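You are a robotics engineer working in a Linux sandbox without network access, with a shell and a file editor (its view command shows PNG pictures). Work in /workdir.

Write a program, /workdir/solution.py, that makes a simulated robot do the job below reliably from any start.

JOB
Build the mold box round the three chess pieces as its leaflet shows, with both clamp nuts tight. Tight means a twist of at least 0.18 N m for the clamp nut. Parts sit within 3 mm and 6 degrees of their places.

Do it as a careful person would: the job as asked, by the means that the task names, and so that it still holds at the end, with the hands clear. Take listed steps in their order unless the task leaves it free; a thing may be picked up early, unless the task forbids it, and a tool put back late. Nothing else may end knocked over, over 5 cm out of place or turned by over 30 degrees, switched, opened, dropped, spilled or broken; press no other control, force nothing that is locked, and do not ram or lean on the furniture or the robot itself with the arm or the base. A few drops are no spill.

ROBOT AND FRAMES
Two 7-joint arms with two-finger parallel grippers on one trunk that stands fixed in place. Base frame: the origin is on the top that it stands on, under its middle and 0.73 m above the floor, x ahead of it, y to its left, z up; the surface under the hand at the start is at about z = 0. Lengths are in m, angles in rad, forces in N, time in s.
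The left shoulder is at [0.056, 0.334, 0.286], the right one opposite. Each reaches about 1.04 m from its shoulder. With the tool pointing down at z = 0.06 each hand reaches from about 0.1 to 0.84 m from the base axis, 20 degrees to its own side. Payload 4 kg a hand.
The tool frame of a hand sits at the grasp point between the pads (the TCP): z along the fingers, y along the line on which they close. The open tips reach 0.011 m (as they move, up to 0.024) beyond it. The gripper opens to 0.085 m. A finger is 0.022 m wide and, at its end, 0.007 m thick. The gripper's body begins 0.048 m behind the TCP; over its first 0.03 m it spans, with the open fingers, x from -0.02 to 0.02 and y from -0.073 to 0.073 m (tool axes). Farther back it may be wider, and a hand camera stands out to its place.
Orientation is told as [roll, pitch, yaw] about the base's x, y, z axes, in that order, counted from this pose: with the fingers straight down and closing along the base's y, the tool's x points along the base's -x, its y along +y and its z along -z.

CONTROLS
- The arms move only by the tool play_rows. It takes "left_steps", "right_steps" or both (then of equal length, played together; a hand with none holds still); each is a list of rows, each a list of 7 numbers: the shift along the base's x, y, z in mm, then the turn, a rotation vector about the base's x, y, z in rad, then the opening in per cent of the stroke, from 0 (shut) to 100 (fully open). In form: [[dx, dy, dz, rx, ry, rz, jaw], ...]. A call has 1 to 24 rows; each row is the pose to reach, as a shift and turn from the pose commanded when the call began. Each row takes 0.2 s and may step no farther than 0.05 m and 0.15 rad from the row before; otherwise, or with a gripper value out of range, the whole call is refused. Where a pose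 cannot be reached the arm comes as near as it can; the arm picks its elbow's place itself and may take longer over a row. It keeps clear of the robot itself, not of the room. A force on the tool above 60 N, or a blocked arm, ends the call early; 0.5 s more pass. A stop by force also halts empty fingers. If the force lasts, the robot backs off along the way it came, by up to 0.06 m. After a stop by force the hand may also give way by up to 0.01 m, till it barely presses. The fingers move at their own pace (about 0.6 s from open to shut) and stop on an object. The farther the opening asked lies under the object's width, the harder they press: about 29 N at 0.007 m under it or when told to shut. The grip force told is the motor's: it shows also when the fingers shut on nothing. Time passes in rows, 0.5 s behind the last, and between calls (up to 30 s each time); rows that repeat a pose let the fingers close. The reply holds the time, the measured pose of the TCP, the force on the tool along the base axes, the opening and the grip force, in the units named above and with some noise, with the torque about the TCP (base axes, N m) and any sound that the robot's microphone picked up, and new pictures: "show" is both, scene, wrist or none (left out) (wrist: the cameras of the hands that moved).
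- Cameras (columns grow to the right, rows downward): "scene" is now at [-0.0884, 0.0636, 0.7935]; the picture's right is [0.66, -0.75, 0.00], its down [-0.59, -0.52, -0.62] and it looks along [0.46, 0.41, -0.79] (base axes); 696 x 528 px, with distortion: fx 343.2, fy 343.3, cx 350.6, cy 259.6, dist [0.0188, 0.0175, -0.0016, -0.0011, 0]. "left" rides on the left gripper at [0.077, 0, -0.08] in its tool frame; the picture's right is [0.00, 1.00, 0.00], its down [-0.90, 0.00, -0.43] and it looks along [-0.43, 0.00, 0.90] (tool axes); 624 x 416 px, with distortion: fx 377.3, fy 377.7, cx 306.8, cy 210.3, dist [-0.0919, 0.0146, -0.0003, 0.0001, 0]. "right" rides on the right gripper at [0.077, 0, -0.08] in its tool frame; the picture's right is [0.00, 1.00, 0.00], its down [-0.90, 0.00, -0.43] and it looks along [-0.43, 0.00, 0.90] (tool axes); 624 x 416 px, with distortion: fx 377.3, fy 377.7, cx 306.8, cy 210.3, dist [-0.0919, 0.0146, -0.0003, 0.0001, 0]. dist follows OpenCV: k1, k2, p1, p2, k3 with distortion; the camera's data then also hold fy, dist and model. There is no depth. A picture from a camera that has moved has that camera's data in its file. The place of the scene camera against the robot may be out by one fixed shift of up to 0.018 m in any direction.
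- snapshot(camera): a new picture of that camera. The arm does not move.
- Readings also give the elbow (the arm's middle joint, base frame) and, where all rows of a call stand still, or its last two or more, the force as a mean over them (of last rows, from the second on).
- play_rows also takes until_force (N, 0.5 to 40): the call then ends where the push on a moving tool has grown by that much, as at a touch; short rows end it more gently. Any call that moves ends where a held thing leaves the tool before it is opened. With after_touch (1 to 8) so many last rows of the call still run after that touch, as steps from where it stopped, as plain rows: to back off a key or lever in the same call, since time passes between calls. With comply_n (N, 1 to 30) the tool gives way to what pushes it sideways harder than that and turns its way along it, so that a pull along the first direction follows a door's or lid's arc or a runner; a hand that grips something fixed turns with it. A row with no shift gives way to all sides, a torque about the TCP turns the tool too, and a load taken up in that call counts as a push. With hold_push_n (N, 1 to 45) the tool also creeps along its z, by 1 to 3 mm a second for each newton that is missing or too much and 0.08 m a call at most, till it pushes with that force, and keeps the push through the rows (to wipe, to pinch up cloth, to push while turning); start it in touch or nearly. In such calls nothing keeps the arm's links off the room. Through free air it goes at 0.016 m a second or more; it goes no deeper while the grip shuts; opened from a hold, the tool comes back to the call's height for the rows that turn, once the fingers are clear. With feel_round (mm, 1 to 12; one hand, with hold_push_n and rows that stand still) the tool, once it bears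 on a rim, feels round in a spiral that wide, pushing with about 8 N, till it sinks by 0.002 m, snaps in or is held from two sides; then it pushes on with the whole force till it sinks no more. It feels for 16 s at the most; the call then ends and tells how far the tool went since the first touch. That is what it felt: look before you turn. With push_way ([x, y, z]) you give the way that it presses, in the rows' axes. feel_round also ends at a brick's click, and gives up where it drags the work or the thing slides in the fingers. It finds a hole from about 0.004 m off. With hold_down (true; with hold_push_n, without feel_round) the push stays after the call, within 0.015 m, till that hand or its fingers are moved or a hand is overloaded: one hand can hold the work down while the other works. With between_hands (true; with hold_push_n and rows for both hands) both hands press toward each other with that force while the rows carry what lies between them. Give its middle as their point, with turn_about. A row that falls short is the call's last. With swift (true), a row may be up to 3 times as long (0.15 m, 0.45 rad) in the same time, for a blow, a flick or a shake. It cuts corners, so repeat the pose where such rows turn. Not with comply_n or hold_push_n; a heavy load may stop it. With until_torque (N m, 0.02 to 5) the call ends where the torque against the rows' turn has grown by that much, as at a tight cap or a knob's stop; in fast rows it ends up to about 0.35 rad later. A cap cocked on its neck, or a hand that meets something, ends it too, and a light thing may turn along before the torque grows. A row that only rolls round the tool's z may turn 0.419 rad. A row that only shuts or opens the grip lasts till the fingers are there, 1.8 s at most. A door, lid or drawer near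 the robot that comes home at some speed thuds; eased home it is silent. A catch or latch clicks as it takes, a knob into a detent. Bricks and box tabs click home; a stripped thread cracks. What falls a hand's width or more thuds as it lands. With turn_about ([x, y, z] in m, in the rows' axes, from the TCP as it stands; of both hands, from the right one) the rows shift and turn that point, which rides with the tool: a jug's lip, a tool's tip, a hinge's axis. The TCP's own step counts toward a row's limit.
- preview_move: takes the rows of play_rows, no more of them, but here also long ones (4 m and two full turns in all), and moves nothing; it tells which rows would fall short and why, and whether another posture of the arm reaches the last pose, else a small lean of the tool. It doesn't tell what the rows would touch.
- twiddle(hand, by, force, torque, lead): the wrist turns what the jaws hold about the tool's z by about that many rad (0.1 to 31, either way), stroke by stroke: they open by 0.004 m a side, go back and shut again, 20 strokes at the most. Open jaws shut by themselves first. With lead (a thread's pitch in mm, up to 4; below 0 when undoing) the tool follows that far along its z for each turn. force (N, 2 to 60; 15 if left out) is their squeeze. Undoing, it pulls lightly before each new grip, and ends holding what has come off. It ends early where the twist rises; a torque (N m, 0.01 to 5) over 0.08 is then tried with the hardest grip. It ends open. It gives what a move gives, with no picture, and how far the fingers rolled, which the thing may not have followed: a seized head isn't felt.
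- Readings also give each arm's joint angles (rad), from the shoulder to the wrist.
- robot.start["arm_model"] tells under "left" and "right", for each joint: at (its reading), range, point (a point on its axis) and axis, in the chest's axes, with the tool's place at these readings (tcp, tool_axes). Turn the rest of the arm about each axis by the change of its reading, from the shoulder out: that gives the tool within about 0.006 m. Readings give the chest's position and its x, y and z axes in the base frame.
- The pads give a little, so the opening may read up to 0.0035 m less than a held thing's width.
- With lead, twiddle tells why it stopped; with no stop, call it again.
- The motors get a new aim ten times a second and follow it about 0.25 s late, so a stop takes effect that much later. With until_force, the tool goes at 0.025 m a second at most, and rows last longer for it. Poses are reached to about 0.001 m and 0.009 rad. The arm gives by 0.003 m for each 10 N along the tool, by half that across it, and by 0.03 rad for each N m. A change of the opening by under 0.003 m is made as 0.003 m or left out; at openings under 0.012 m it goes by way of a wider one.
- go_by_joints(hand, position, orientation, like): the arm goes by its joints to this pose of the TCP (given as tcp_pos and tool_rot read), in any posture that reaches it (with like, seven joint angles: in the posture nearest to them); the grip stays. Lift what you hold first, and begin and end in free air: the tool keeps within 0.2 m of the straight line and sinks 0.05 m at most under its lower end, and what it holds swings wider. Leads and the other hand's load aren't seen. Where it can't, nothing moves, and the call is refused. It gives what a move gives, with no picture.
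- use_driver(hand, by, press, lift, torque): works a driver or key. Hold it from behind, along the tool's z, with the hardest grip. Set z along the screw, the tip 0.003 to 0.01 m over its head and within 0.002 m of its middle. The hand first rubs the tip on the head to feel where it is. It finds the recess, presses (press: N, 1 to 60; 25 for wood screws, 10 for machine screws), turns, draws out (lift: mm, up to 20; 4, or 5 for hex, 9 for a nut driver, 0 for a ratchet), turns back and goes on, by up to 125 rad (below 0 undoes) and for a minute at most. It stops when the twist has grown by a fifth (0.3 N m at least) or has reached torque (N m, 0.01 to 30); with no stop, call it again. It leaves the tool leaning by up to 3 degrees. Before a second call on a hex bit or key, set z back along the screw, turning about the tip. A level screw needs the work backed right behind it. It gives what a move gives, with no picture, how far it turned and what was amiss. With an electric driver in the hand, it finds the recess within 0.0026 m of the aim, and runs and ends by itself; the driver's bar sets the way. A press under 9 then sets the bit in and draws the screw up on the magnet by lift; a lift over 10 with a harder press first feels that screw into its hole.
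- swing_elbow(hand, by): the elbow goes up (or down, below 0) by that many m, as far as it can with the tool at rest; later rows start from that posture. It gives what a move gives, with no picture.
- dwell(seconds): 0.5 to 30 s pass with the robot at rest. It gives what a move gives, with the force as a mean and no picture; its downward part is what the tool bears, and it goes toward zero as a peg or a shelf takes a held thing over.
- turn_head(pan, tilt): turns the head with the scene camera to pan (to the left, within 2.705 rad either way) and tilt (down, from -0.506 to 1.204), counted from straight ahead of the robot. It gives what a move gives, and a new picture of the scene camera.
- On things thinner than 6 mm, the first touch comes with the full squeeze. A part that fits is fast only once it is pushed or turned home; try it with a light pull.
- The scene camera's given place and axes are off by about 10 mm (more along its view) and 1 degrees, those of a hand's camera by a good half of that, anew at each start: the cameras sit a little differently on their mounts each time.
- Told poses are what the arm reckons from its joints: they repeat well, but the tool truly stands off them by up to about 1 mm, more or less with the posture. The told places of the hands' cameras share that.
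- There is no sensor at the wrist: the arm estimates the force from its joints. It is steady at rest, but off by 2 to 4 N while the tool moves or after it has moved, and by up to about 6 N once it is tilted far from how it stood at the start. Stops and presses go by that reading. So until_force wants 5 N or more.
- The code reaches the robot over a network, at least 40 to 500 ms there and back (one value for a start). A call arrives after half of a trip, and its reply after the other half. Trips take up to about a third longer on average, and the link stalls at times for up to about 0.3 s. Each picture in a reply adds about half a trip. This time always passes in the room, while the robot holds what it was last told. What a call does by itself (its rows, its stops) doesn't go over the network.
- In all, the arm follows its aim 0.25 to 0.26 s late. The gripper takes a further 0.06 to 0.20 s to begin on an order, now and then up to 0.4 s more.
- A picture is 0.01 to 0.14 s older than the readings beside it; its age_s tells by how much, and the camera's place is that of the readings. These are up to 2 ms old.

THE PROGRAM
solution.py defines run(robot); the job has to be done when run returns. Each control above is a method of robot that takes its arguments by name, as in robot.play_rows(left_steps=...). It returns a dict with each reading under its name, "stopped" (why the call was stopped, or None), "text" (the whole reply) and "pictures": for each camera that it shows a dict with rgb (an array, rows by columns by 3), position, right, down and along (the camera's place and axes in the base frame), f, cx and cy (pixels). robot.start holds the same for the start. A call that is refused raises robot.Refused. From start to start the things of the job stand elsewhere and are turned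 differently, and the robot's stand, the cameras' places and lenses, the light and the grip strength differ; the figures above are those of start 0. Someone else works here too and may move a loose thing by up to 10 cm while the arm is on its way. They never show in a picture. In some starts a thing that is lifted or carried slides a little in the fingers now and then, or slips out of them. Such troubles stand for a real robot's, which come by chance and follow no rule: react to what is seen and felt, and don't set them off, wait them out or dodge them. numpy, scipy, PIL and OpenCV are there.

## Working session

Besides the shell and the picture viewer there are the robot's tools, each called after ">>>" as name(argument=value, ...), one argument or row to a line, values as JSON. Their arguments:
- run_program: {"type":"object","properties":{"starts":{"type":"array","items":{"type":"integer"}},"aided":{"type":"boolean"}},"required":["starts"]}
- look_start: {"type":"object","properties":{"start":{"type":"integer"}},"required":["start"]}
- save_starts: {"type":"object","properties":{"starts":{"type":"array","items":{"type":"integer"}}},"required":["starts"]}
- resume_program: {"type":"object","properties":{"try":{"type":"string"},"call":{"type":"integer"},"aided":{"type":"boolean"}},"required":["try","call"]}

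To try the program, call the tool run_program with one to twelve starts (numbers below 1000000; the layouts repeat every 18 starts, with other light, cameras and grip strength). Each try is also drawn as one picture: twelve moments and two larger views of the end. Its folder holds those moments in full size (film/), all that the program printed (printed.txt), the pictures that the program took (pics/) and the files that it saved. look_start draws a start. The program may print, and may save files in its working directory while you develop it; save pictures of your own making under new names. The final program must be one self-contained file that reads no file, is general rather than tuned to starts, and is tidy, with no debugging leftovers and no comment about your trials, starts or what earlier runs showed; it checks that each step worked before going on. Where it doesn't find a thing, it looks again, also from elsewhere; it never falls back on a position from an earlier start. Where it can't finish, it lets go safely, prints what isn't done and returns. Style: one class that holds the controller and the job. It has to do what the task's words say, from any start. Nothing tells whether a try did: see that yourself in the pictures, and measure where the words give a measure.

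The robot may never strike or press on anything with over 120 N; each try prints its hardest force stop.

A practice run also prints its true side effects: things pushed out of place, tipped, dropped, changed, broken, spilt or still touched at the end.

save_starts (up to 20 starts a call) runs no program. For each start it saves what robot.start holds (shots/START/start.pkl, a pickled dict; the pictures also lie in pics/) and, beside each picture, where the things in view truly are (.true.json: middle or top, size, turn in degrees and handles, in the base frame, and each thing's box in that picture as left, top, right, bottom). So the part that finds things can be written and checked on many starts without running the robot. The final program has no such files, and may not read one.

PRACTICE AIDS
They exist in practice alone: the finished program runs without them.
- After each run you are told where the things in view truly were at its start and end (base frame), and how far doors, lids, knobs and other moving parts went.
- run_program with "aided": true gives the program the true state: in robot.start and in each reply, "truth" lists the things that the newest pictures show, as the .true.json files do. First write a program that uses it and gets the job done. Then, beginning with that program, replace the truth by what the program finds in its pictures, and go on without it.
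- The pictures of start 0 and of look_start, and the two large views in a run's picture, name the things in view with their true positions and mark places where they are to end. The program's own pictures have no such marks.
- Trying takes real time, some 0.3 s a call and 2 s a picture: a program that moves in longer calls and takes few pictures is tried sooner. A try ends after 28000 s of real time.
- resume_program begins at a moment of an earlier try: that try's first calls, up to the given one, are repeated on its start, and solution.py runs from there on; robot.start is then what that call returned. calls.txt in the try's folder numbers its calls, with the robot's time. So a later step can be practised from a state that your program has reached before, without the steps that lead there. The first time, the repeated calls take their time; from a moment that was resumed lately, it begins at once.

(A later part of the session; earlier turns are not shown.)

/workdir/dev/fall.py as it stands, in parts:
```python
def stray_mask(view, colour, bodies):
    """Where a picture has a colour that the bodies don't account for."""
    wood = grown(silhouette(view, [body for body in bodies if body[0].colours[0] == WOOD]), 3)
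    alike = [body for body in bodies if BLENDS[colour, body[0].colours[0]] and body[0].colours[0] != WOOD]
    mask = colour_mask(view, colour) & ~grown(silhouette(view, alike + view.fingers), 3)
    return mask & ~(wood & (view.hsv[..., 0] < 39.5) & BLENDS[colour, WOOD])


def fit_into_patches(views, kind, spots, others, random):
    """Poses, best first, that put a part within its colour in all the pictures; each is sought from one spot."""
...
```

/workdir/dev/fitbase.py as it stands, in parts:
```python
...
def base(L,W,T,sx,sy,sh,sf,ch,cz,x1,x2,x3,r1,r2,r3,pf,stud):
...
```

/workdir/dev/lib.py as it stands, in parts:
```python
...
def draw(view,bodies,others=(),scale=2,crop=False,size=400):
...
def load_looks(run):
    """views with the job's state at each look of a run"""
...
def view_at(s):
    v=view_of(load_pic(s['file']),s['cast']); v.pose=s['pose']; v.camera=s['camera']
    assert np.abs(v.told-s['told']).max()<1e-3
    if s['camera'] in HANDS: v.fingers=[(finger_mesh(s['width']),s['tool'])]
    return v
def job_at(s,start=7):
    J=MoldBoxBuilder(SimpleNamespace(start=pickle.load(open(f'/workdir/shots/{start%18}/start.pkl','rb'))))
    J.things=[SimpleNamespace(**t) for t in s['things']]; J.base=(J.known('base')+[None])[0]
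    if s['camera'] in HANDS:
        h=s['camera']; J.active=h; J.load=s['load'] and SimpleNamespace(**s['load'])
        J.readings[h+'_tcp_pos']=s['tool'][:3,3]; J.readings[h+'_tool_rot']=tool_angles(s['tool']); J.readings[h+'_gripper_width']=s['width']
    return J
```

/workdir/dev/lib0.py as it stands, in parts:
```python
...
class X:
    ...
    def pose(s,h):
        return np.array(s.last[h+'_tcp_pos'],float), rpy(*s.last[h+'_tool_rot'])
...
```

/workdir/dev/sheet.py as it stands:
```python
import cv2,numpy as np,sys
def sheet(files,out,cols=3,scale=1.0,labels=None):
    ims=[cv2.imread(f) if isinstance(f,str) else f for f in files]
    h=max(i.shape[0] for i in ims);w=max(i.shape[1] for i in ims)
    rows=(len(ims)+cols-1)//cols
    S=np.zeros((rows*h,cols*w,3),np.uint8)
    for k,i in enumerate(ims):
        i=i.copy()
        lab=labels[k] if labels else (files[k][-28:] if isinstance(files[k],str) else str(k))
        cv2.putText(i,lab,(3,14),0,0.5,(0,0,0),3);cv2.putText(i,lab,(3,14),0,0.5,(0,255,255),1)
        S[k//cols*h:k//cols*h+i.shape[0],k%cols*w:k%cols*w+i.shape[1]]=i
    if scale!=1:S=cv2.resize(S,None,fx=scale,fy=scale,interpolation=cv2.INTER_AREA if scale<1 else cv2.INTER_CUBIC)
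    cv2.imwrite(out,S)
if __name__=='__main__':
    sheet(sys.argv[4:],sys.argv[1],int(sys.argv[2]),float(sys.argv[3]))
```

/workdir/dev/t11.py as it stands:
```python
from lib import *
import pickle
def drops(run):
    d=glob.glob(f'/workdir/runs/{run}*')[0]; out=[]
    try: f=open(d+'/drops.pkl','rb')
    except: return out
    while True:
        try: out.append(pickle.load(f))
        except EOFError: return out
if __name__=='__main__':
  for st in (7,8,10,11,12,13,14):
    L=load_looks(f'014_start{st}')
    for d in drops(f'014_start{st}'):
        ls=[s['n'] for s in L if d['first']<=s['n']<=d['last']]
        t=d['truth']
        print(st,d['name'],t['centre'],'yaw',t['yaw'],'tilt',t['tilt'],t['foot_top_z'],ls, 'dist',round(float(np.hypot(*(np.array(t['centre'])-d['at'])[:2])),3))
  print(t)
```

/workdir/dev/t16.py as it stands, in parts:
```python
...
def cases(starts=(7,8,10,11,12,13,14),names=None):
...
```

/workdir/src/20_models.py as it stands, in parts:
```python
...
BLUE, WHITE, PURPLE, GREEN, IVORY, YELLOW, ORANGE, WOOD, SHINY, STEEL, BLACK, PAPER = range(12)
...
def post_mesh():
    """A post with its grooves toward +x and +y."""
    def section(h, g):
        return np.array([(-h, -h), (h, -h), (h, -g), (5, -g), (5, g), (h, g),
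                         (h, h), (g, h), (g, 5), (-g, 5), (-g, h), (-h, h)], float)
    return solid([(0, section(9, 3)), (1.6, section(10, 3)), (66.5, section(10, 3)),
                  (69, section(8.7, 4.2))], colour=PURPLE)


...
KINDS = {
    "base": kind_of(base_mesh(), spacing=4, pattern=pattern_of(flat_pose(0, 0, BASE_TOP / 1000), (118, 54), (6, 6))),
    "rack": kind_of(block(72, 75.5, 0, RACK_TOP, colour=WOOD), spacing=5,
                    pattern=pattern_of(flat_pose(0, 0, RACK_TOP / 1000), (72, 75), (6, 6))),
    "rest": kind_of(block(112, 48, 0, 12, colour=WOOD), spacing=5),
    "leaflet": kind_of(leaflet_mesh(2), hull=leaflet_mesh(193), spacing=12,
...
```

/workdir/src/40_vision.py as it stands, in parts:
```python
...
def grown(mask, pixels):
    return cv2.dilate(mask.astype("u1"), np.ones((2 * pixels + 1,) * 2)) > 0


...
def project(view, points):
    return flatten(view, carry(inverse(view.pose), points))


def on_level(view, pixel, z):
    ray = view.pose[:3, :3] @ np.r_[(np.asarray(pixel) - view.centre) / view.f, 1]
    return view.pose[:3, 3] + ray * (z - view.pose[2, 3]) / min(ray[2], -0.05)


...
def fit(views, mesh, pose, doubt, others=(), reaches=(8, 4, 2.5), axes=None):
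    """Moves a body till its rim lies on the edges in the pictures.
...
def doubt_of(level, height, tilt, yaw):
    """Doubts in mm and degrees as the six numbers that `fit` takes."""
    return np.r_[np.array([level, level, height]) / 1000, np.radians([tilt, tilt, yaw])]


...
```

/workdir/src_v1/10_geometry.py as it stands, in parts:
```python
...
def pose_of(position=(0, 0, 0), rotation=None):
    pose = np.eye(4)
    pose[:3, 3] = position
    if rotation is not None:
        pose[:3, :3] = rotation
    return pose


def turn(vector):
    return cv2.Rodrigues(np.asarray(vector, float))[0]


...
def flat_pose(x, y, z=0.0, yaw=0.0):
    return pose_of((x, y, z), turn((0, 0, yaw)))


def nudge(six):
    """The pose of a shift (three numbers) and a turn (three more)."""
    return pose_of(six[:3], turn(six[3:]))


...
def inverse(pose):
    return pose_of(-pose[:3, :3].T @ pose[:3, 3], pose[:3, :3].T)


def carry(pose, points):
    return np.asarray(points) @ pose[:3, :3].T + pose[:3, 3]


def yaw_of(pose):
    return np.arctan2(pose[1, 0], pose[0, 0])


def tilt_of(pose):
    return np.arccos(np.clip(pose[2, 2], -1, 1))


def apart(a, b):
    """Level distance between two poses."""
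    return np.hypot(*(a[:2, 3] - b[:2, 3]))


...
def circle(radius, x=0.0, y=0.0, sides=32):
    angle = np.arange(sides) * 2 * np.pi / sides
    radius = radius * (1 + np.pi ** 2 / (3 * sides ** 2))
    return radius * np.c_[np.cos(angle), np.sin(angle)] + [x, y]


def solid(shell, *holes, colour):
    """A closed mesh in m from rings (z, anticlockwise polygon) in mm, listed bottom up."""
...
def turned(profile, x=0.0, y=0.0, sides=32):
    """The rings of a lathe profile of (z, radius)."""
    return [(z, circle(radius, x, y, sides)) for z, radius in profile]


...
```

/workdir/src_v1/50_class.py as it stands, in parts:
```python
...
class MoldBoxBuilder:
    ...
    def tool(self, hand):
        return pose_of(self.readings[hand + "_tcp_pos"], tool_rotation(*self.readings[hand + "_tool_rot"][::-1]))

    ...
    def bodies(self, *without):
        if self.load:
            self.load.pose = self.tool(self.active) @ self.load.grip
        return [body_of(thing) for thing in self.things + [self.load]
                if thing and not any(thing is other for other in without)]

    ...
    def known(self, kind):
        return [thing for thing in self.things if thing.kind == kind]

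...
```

View /workdir/v/drops.jpg

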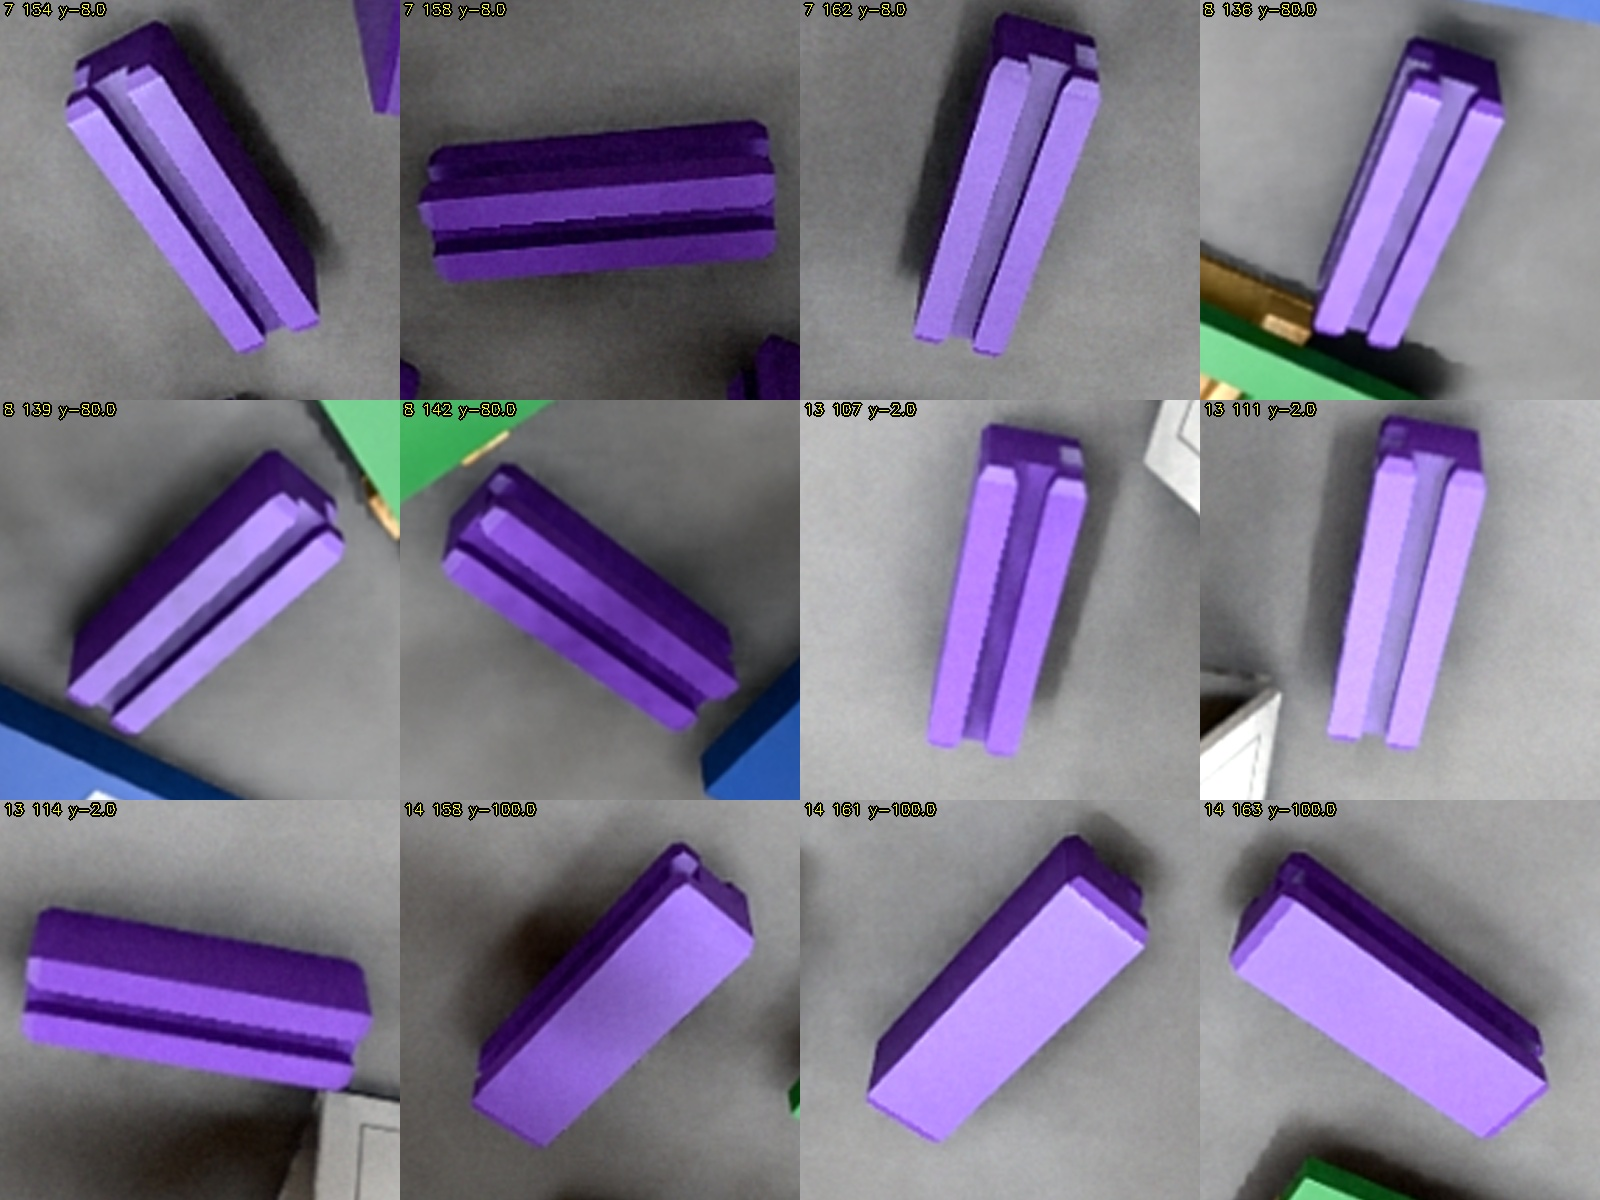

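```bash
cd /workdir; python3 - <<'E'
p='src/20_models.py'; s=open(p).read()
s=s.replace("""    return solid([(0, section(9, 3)), (1.6, section(10, 3)), (66.5, section(10, 3)),
                  (69, section(8.7, 4.2))], colour=PURPLE)""","""    return solid([(0, section(8.7, 4.2)), (2.5, section(10, 3)), (66.5, section(10, 3)),
                  (69, section(8.7, 4.2))], colour=PURPLE)""")
open(p,'w').write(s)
E
cd dev; cat > t17.py <<'E'
from t16 import *
for st,d,views,J,clutter,ls in cases(names=['short wall']):
    t=d['truth']; kind=KINDS[d['name']]; rng=np.random.default_rng(0); t0=time.time(); B=J.bodies()
    px=project(views[0],np.array(t['centre']))
    spots=[on_level(views[0],px,z)+rng.normal(size=3)*0.005 for z in rng.uniform(0,0.07,64)]
    poses,costs=fit_into_patches(views,kind,spots,B,rng); t1=time.time()
    p=poses[0]; p=fit(views[1:],kind.mesh,p,doubt_of(4,4,8,8),B,(8,4,2.5),pose_of(carry(p,kind.middle))).pose
    M=pose_of(kind.middle); out=[]
    for k in (0,1):
            q=p@M@nudge([0,0,0,0,k*np.pi/2,0])@inverse(M); ax=pose_of(carry(q,kind.middle))
            r0=fit(views[1:],kind.mesh,q,doubt_of(2,2,4,4),B,(4,2.5),ax); q=r0.pose
            rs=[fit([v],kind.mesh,q,doubt_of(.7,.7,.3,.3),B,(3,2.5),ax) for v in views[1:]]
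            out.append((r0.miss,np.mean([r.miss for r in rs]),np.degrees(yaw_of(q)),np.degrees(tilt_of(q)),[round(r.miss,2) for r in rs]))
    out=sorted(out); print(st,ls[1]['n'],'truth',t['yaw'],t['tilt'],' | '.join(f'{o[0]:.3f} m{o[1]:.3f} y{o[2]:.0f} t{o[3]:.0f} {np.array(o[4])}' for o in out[:3]),round(time.time()-t1,1))
ims=[];labs=[]
for st,d,views,J,clutter,ls in list(cases((12,),names=['long wall']))[:1]+list(cases((13,),names=['short wall']))[1:]+list(cases((7,),names=['nut'])):
    kind=KINDS[d['name']]
    for v in views:
        im=np.clip(v.rgb[...,::-1],0,255).astype('u1'); m=stray_mask(v,kind.colour,J.bodies()); im[grown(m,1)&~m]=(255,0,255); im[m]=im[m]//2+np.array([0,0,0],'u1')
        cv2.circle(im,tuple(project(v,np.array(d['truth']['centre'])).astype(int)),4,(0,255,0),-1); ims.append(im); labs.append(str(st))
sheet(ims,'/workdir/v/drops.jpg',4,0.6,labs)
E
python3 t17.py
```

```text
7 118 truth -1.0 73 0.425 m0.269 y178 t72 [0.3  0.17 0.33] | 0.472 m0.290 y-91 t92 [0.34 0.19 0.34] 0.2
7 282 truth -5.0 71 1.529 m1.510 y-99 t79 [1.28 1.6  1.65] | 1.542 m1.522 y-178 t44 [1.3  1.61 1.65] 0.1
10 69 truth 1.0 90 0.612 m0.265 y2 t91 [0.35 0.22 0.22] | 0.709 m0.340 y-89 t90 [0.35 0.39 0.28] 0.2
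10 244 truth 1.0 90 0.469 m0.224 y-179 t89 [0.18 0.25 0.24] | 0.473 m0.218 y91 t91 [0.11 0.27 0.27] 0.2
11 69 truth 6.0 92 1.057 m0.683 y4 t90 [0.58 0.73 0.75] | 1.106 m0.692 y94 t89 [0.58 0.74 0.76] 0.2
11 207 truth -1.0 90 0.420 m0.261 y-1 t90 [0.29 0.26 0.24] | 0.556 m0.287 y89 t92 [0.33 0.23 0.31] 0.2
12 71 truth 21.0 93 0.509 m0.403 y21 t92 [0.48 0.41 0.32] | 0.536 m0.408 y-69 t91 [0.54 0.38 0.3 ] 0.2
12 237 truth 0.0 0 1.398 m1.308 y-153 t105 [0.62 1.92 1.38] | 1.400 m1.293 y142 t150 [0.65 1.92 1.31] 0.1
13 71 truth 0.0 0 inf minf y-99 t92 [inf inf inf] | inf minf y167 t29 [inf inf inf] 0.0
13 202 truth 87.0 90 1.316 minf y23 t109 [1.36  inf 1.27] | 1.355 minf y-67 t96 [1.37  inf 1.22] 0.1
14 119 truth 1.0 90 0.457 m0.253 y2 t90 [0.21 0.22 0.33] | 0.479 m0.250 y-88 t90 [0.21 0.28 0.26] 0.2
```

View /workdir/v/drops.jpg

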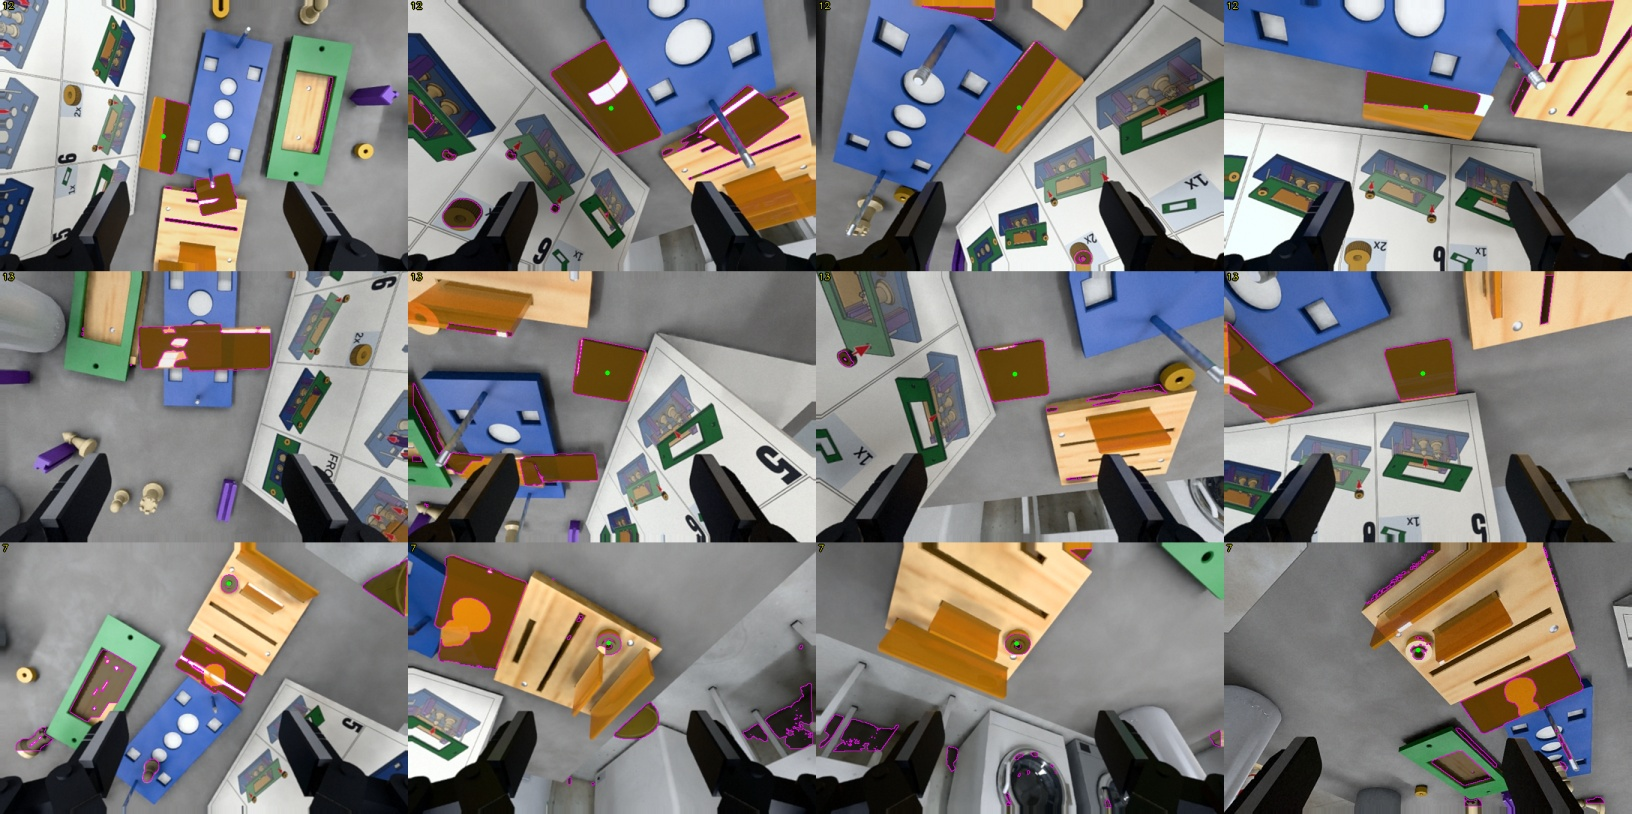

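```bash
cd /workdir; for r in runs/01[234]_*; do echo -n "$r: "; grep "   leaflet.*err\|\]    base .*False" $r/printed.txt | awk -F'err' '{printf "%s ;", $2}' | sed 's/tilt 0//g; s/  */ /g'; echo; done | cut -c1-250; cd dev; cat > t19.py <<'E'
from lib import *
NAMES={"rook": "resin rook", "bishop": "resin bishop", "pawn": "resin pawn", "post": "corner post","frame": "top frame", "nut": "clamp nut", "long wall": "long wall", "short wall": "short wall"}
import collections
acc=collections.defaultdict(list)
for run in sys.argv[1:]:
    L=load_looks(run); seen=set()
    for s in L:
        if not s['load'] or s['camera']=='scene': continue
        J=job_at(s); P=J.load; v=view_at(s); tool=s['tool']; face=KINDS[P.kind].face; B=J.bodies(P)
        key=(P.kind,round(P.taken[0,3],6))
        if key in seen and not(run=='013_start5' and P.kind=='rook'): continue
        seen.add(key)
        firm=fit([v],face,tool@P.taken,np.array([1.5,.8,.4,2,3,2])/1000,B,axes=tool)
        pads=tool@pose_of((0,0,0.018)); rs=[]
        for sl,sw in product((0.002,0.007,0.012),(0,-0.14,0.14)):
            g=pads@nudge([0,0,sl,0,sw,0])@inverse(pads)@tool@P.taken
            rs.append(fit([v],face,g,np.array([2,.8,3,4,80,4])/1000,B,(10,5,2.5),axes=pads))
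        b=min(rs,key=lambda r:r.miss)
        ts=[t for t in s['truth'] if t['name']==NAMES[P.kind]]; mid=lambda r:carry(r.pose,KINDS[P.kind].middle)
        t=min(ts,key=lambda t:np.linalg.norm(mid(firm)-t['centre']))
        e=lambda r:np.round(1000*(mid(r)-t['centre']),1)
        acc[P.kind].append((firm.miss,firm.miss-b.miss,np.abs(e(firm)).max(),np.abs(e(b)).max(),np.degrees(tilt_of(b.pose))))
        if firm.miss-b.miss>0.12 or t['tilt']>1 or np.abs(e(firm)).max()>2.5: print(run,s['n'],P.kind,'firm',round(firm.miss,2),firm.count,e(firm),'slid',round(b.miss,2),b.count,e(b),round(np.degrees(tilt_of(b.pose)),1),'true tilt',t['tilt'])
for k,a in acc.items(): a=np.array(a); print(k,len(a),'median',np.median(a,0).round(2),'max',a.max(0).round(2))
E
time python3 t19.py 012_start6 012_start0 013_start1 013_start2 013_start3 013_start4 013_start5
```

```text
runs/012_start0:  [-20. -22.9 -0.5] yaw 4 ; [ -31.6 -653.6 -0.5] yaw 0 ; [-0. -0.5 -0.5] yaw -0 ; [ 4.3 -1.6 -1.3] yaw 1 ; [ -14.3 -654.1 -2.8] yaw -2 ; [-0. -0.5 -0.5] yaw -0 ;
runs/012_start6:  [ 8. 0.1 -0.5] yaw 3 ; [ -3.6 -613.4 -0.5] yaw -5 ; [-0. -0.2 -0.5] yaw 0 ; [ 5.5 -1.3 -3.4] yaw -0 ; [ -0.2 -635.6 -0.8] yaw 0 ; [-0. -0.2 -0.5] yaw 0 ;
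runs/013_start1:  [-11.6 -39.6 -0.5] yaw 2 ; [ -23.6 -687.6 -0.5] yaw 2 ; [-1. -0.3 -0.5] yaw 0 ; [ -0.2 -21.6 0.7] yaw 0 ; [ -23.6 -687.6 -0.5] yaw 2 ; [-1. -0.3 -0.5] yaw 0 ;
runs/013_start15:  [-28. 10.5 -0.5] yaw 1 ; [ 0.8 0.4 -0.5] yaw -0 ; [-36.8 -0.2 0.5] yaw 0 ; [ 0.8 0.4 -0.5] yaw -0 ;
runs/013_start2:  [-13. -5.9 -0.5] yaw 2 ; [ -12.6 -631.4 -0.5] yaw -6 ; [-0.1 0.3 -0.5] yaw 1 ; [-0.1 0.3 -0.5] yaw 1 ;
runs/013_start3:  [ 9.4 -14.6 -0.5] yaw 1 ; [ -14.6 -693.4 -0.5] yaw -3 ; [ 0.7 -0.2 -0.5] yaw -0 ; [ 0.7 -0.2 -0.5] yaw -0 ;
runs/013_start4:  [ -28.6 -759.4 -0.5] yaw -3 ; [-17. -25.9 -0.5] yaw 5 ; [-0.6 0.2 -0.5] yaw -0 ; [ -12.5 -757.7 -3.4] yaw -1 ; [ 1.4 -12.2 2.6] yaw -1 ; [-0.6 0.2 -0.5] yaw -0 ;
runs/013_start5:  [-30. -0.9 -0.5] yaw 10 ; [ -5.6 -667.6 -0.5] yaw 6 ; [-0. -0. -0.5] yaw 0 ; [-0. -0. -0.5] yaw 0 ;
runs/014_start10:  [-14.6 -2.6 -0.5] yaw 1 ; [ -38.6 -561.4 -0.5] yaw -3 ; [ 0.3 -0.5 -0.5] yaw 0 ; [ 2.5 -0.6 0.9] yaw 0 ; [ -8.8 -596.2 -0.8] yaw -1 ; [ 0.3 -0.5 -0.5] yaw 0 ;
runs/014_start11:  [-19.6 13.6 -0.5] yaw 0 ; [ -19.6 -579.6 -0.5] yaw 4 ; [ 0.3 0.1 -0.5] yaw 0 ; [ 0.3 0.1 -0.5] yaw 0 ;
runs/014_start12:  [-27.6 16.4 -0.5] yaw 2 ; [ -41. -627.8 -0.5] yaw -10 ; [ 0.4 -0.7 -0.5] yaw 0 ; [ 0.4 -0.7 -0.5] yaw 0 ;
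runs/014_start13:  [ 0.2 0.4 -0.5] yaw 1 ; [ 1.4 -8.8 1.7] yaw 0 ; [ -20.6 -610.4 -0.5] yaw 1 ; [ 0.2 0.4 -0.5] yaw 1 ;
runs/014_start14:  [ 1.4 -5.4 -0.5] yaw 0 ; [ -23. -648.1 -0.5] yaw -4 ; [ 0.5 0.2 -0.5] yaw 0 ; [ 0.5 0.2 -0.5] yaw 0 ;
runs/014_start7:  [-16.6 -6.6 -0.5] yaw 0 ; [ -28.6 -606.6 -0.5] yaw 0 ; [-0.4 -0.2 -0.5] yaw -0 ; [-0.4 -0.2 -0.5] yaw -0 ;
runs/014_start8:  [-24. -3.8 -0.5] yaw -12 ; [ -35. -669.1 -0.5] yaw -8 ; [-0.4 0.3 -0.5] yaw -0 ; [-0.4 0.3 -0.5] yaw -0 ;
runs/014_start9: 
013_start2 576 short wall firm 0.73 145 [-0.3 -0.9  0.2] slid 0.59 155 [ 2.  -1.1  2.7] 3.1 true tilt 1
013_start2 594 short wall firm 0.82 149 [ 0.3 -1.   1. ] slid 0.62 149 [ 0.4 -0.8  1.3] 0.9 true tilt 1
013_start2 612 long wall firm 0.63 298 [-1.  -0.4 -0.3] slid 0.36 286 [-1.7  4.3 -6.7] 5.5 true tilt 0
013_start4 292 long wall firm 0.52 238 [ 0.4 -0.4  0.1] slid 0.33 236 [  0.4  -0.3 -11.8] 4.2 true tilt 1
013_start5 70 rook firm 0.81 126 [-0.7  0.6  8.9] slid 0.56 129 [-0.6  1.   0.4] 3.2 true tilt 0
013_start5 76 rook firm 0.61 137 [-0.6  2.5  6.4] slid 0.29 134 [ 0.4 -0.3 -0.2] 0.8 true tilt 0
013_start5 78 rook firm 0.75 127 [-0.4  0.3  8.2] slid 0.57 123 [-0.5  0.8  0.2] 1.7 true tilt 0
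013_start5 84 rook firm 0.51 135 [-1.3  2.3  5.6] slid 0.3 134 [-0.5 -0.3 -0.6] 1.5 true tilt 1
013_start5 86 rook firm 0.77 127 [-0.1 -0.4  7.8] slid 0.54 126 [-0.2 -0.1  0.1] 0.5 true tilt 1
013_start5 93 rook firm 0.36 134 [-0.   2.6  5. ] slid 0.25 131 [-0.6  0.2 -0.5] 0.9 true tilt 1
013_start5 232 post firm inf 0 [ 1.2  0.9 -0.3] slid 0.71 28 [ -1.6   1.6 -12.7] 7.6 true tilt 0
013_start5 268 short wall firm 0.54 147 [0.2 0.2 0.1] slid 0.4 147 [-0.7  0.4 -0.4] 2.5 true tilt 1
013_start5 285 long wall firm 0.61 244 [-0.8 -0.6 -1. ] slid 0.38 240 [ -0.2   0.6 -15.8] 3.9 true tilt 0
rook 15 median [0.36 0.04 1.   0.7  0.84] max [0.85 0.32 8.9  1.4  3.16]
bishop 6 median [0.37 0.02 1.05 1.   0.7 ] max [0.45 0.07 1.4  1.5  0.96]
pawn 6 median [0.25 0.02 1.1  1.15 1.  ] max [0.37 0.08 1.5  2.2  1.26]
post 25 median [0.14 0.03 0.5  0.8  0.92] max [  inf   inf  1.2  12.7   7.55]
short wall 8 median [0.58 0.11 0.95 2.   1.67] max [ 0.82  0.21  1.2  13.7   3.71]
long wall 8 median [0.28 0.05 0.7  5.8  1.52] max [ 0.63  0.27  1.4  15.8   5.51]
frame 5 median [0.21 0.01 0.7  0.8  0.4 ] max [0.28 0.03 0.9  2.2  1.24]
nut 9 median [0.28 0.02 0.6  0.7  0.35] max [0.4  0.05 1.3  1.3  0.85]
real	0m23.565s
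user	0m37.390s
sys	0m0.820s
```

```bash
cd /workdir/dev; cat > t20.py <<'E'
from lib import *
ims=[]
for run in sorted(glob.glob('/workdir/runs/01[234]_*')):
    run=run.split('/')[-1]
    if run.endswith('t9'): continue
    L=load_looks(run+'/' if 0 else run) if not run.endswith('start1') else None
    if L is None: continue
    over=[view_at(s) for s in L if s['camera']=='scene'][:3]
    hands=[s for s in L if s['camera']!='scene']
    k=next(i for i,s in enumerate(hands) if np.abs(s['pose']-s['told']).max()>1e-6)
    end=next(i for i,s in enumerate(hands) if s['width']<0.08 and i>k)
    mounts={s['camera']:inverse(s['told'])@s['pose'] for s in hands[k:]}
    album=[]
    for s in hands[:end]:
        if s['camera'] in mounts: v=view_at(s); v.pose=v.told@mounts[s['camera']]; album.append(v)
    J=job_at(hands[end]); J0=job_at(hands[k])
    T={tuple(t['centre']):t for s in L for t in s['truth'] if t['name']=='leaflet'}.values()
    for lf0,lf in zip(J0.known('leaflet'),J.known('leaflet')):
        def err(p):
            m=carry(p,(0,0.0965,0.1325)); t=min(T,key=lambda t:np.linalg.norm(m-t['centre'])); return f"{np.round((m-t['centre'])[:2]@p[:2,:2]*1000)} {(np.degrees(yaw_of(p))-t['yaw']+180)%360-180:.0f}"
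        if apart(lf0.pose,J.base.pose)>0.4: continue
        mesh=KINDS['leaflet'].mesh; B=J.bodies(lf); t0=time.time()
        r1=fit(over,mesh,lf0.pose,doubt_of(25,0.5,0.3,10),B,(16,10,6,3))
        rs=[fit(album,mesh,r1.pose@flat_pose(dx,dy),doubt_of(15,0.5,0.3,3),B,(16,8,4,2.5)) for dx,dy in ((0,0),(0,-.018),(0,.018),(0.018,0),(-0.018,0))]
        b=max(rs,key=lambda r:r.support)
        print(run,len(album),err(lf0.pose),'| over',err(r1.pose),round(r1.support,2),'| album',err(rs[0].pose),round(rs[0].support,2),'| best',err(b.pose),round(b.support,2),b.count,round(time.time()-t0,1))
        if run in('013_start15','014_start12','013_start5'): ims+= [draw(over[1],[(mesh,r1.pose)],scale=1),draw(album[0],[(mesh,b.pose)],scale=1),draw(album[1],[(mesh,b.pose)],scale=1)]
sheet(ims,'/workdir/v/drops.jpg',3,0.7)
E
python3 t20.py
```

```text
012_start0 18 [ 21. -22.] 4 | over [ 18. -14.] -4 0.53 | album [14.  1.] 0 0.75 | best [14.  1.] 0 0.75 2418 1.9
012_start6 15 [1. 8.] 3 | over [ 6. 17.] 1 0.41 | album [1. 7.] 1 0.31 | best [10.  1.] -0 0.56 2169 1.5
013_start15 9 [ 28. -11.] 1 | over [11.  6.] -0 0.68 | album [10.  5.] -0 0.83 | best [-0.  5.] 0 0.88 833 1.0
013_start2 29 [  5. -14.] 2 | over [ 4. -0.] -1 0.66 | album [-1.  1.] -0 0.7 | best [-1.  1.] -0 0.7 3946 3.0
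013_start3 17 [15.  9.] 1 | over [ 4. 21.] -1 0.6 | album [ 0. 11.] 0 0.77 | best [1. 5.] -0 0.81 1995 1.7
013_start4 31 [ 24. -20.] 5 | over [27. -5.] -0 0.56 | album [13.  1.] -1 0.48 | best [2. 1.] -1 0.54 3338 3.1
013_start5 16 [ -2. -30.] 10 | over [-2.  1.] 0 0.46 | album [-0.  1.] 0 0.83 | best [-0.  1.] 0 0.83 2361 1.7
014_start10 15 [  2. -15.] 1 | over [-0. -7.] -0 0.6 | album [1. 4.] 0 0.48 | best [1. 4.] 0 0.48 2151 1.7
014_start11 15 [-13. -20.] 0 | over [-17.  -5.] 2 0.77 | album [-3.  6.] -0 0.64 | best [-3.  6.] -0 0.64 1841 1.4
014_start12 16 [-17. -27.] 2 | over [ -3. -23.] 2 0.44 | album [0. 0.] 0 0.81 | best [0. 0.] 0 0.81 2155 1.7
014_start13 11 [11. -8.] 1 | over [1. 6.] -2 0.88 | album [-0.  6.] 0 0.88 | best [-0.  6.] 0 0.88 1121 1.0
014_start14 29 [5. 2.] 0 | over [-3. 14.] -2 0.66 | album [0. 9.] 1 0.61 | best [0. 9.] 1 0.61 3339 2.5
014_start7 29 [  6. -17.] -1 | over [11.  1.] 0 0.3 | album [1. 2.] -1 0.61 | best [1. 2.] -1 0.61 3234 2.4
014_start8 29 [  8. -23.] -12 | over [10.  8.] 0 0.48 | album [0. 4.] -0 0.63 | best [0. 4.] -0 0.63 3474 2.7
```

```bash
cd /workdir/dev; cat > t21.py <<'E'
from t16 import *
kind=KINDS['nut']
boss=solid(*(turned([(0,r),(0.2,r)],sides=24) for r in (7,3.8)),colour=SHINY)
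ring=solid(*(turned([(4,r),(4.2,r)],sides=24) for r in (12.9,12)),colour=SHINY)
for st in (7,8,11,12,13):
    L=load_looks(f'014_start{st}')
    for d in drops(f'014_start{st}'):
        if d['name']!='nut': continue
        ls=[s for s in L if d['first']<=s['n']<=d['last']]; views=[view_at(s) for s in ls]; J=job_at(ls[-1],st); J.load=None; B=J.bodies()
        t=d['truth']
        if st==12: t=min([q for q in ls[-1]['truth'] if q['name']=='clamp nut'],key=lambda q:np.linalg.norm(np.array(q['centre'])-d['at']))
        c=np.array(t['centre'])+[0.001,-0.001,0]
        up=pose_of(c)@pose_of(-kind.middle); dn=pose_of(c,turn((np.pi,0,0)))@pose_of(-kind.middle)
        out=[]
        for nm,m,p in (('face',kind.face,up),('boss',boss,dn),('meshup',kind.mesh,up),('meshdn',kind.mesh,dn)):
            r=fit(views,m,p,doubt_of(3,3,2,2),B,(8,4,2.5),pose_of(c)); rs=[fit([v],m,r.pose,doubt_of(.8,.8,.3,.3),B,(3,2.5),pose_of(c)) for v in views]
            out.append(f"{nm} {r.support:.2f} {r.count} dz{1000*(carry(r.pose,kind.middle)[2]-c[2]):.1f} {np.round([x.support for x in rs],2)}")
        print(st,t['tilt'],' | '.join(out))
E
python3 t21.py
```

```text
7 180 face 0.77 401 dz-4.0 [0.94 0.81 0.77 0.81] | boss 0.55 260 dz-3.2 [0.78 0.7  0.56 0.61] | meshup 0.00 0 dz0.0 [0. 0. 0. 0.] | meshdn 0.00 0 dz0.0 [0. 0. 0. 0.]
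8 0 face 0.94 435 dz0.3 [1.   0.95 0.85 1.  ] | boss 0.15 284 dz-0.2 [0.37 0.23 0.19 0.12] | meshup 0.81 380 dz0.6 [0.87 0.83 0.83 0.79] | meshdn 0.80 379 dz4.6 [0.87 0.82 0.83 0.79]
11 0 face 0.61 429 dz1.5 [0.95 0.85 0.93 1.  ] | boss 0.19 270 dz-3.2 [0.21 0.22 0.3  0.35] | meshup 0.60 381 dz1.5 [0.83 0.97 0.95 0.8 ] | meshdn 0.59 382 dz5.5 [0.83 0.98 0.95 0.8 ]
12 1 face 0.07 452 dz0.7 [0.   0.05 0.   0.21] | boss 0.05 297 dz3.1 [0.   0.   0.   0.17] | meshup 0.04 406 dz0.9 [0.   0.   0.   0.14] | meshdn 0.04 403 dz1.3 [0.   0.   0.   0.15]
13 0 face 0.96 325 dz-0.1 [1.   0.98 0.97 0.93] | boss 0.22 174 dz3.3 [0.22 0.34 0.   0.25] | meshup 0.75 228 dz0.3 [0.73 0.96 1.   0.88] | meshdn 0.75 230 dz4.4 [0.71 0.96 1.   0.86]
```

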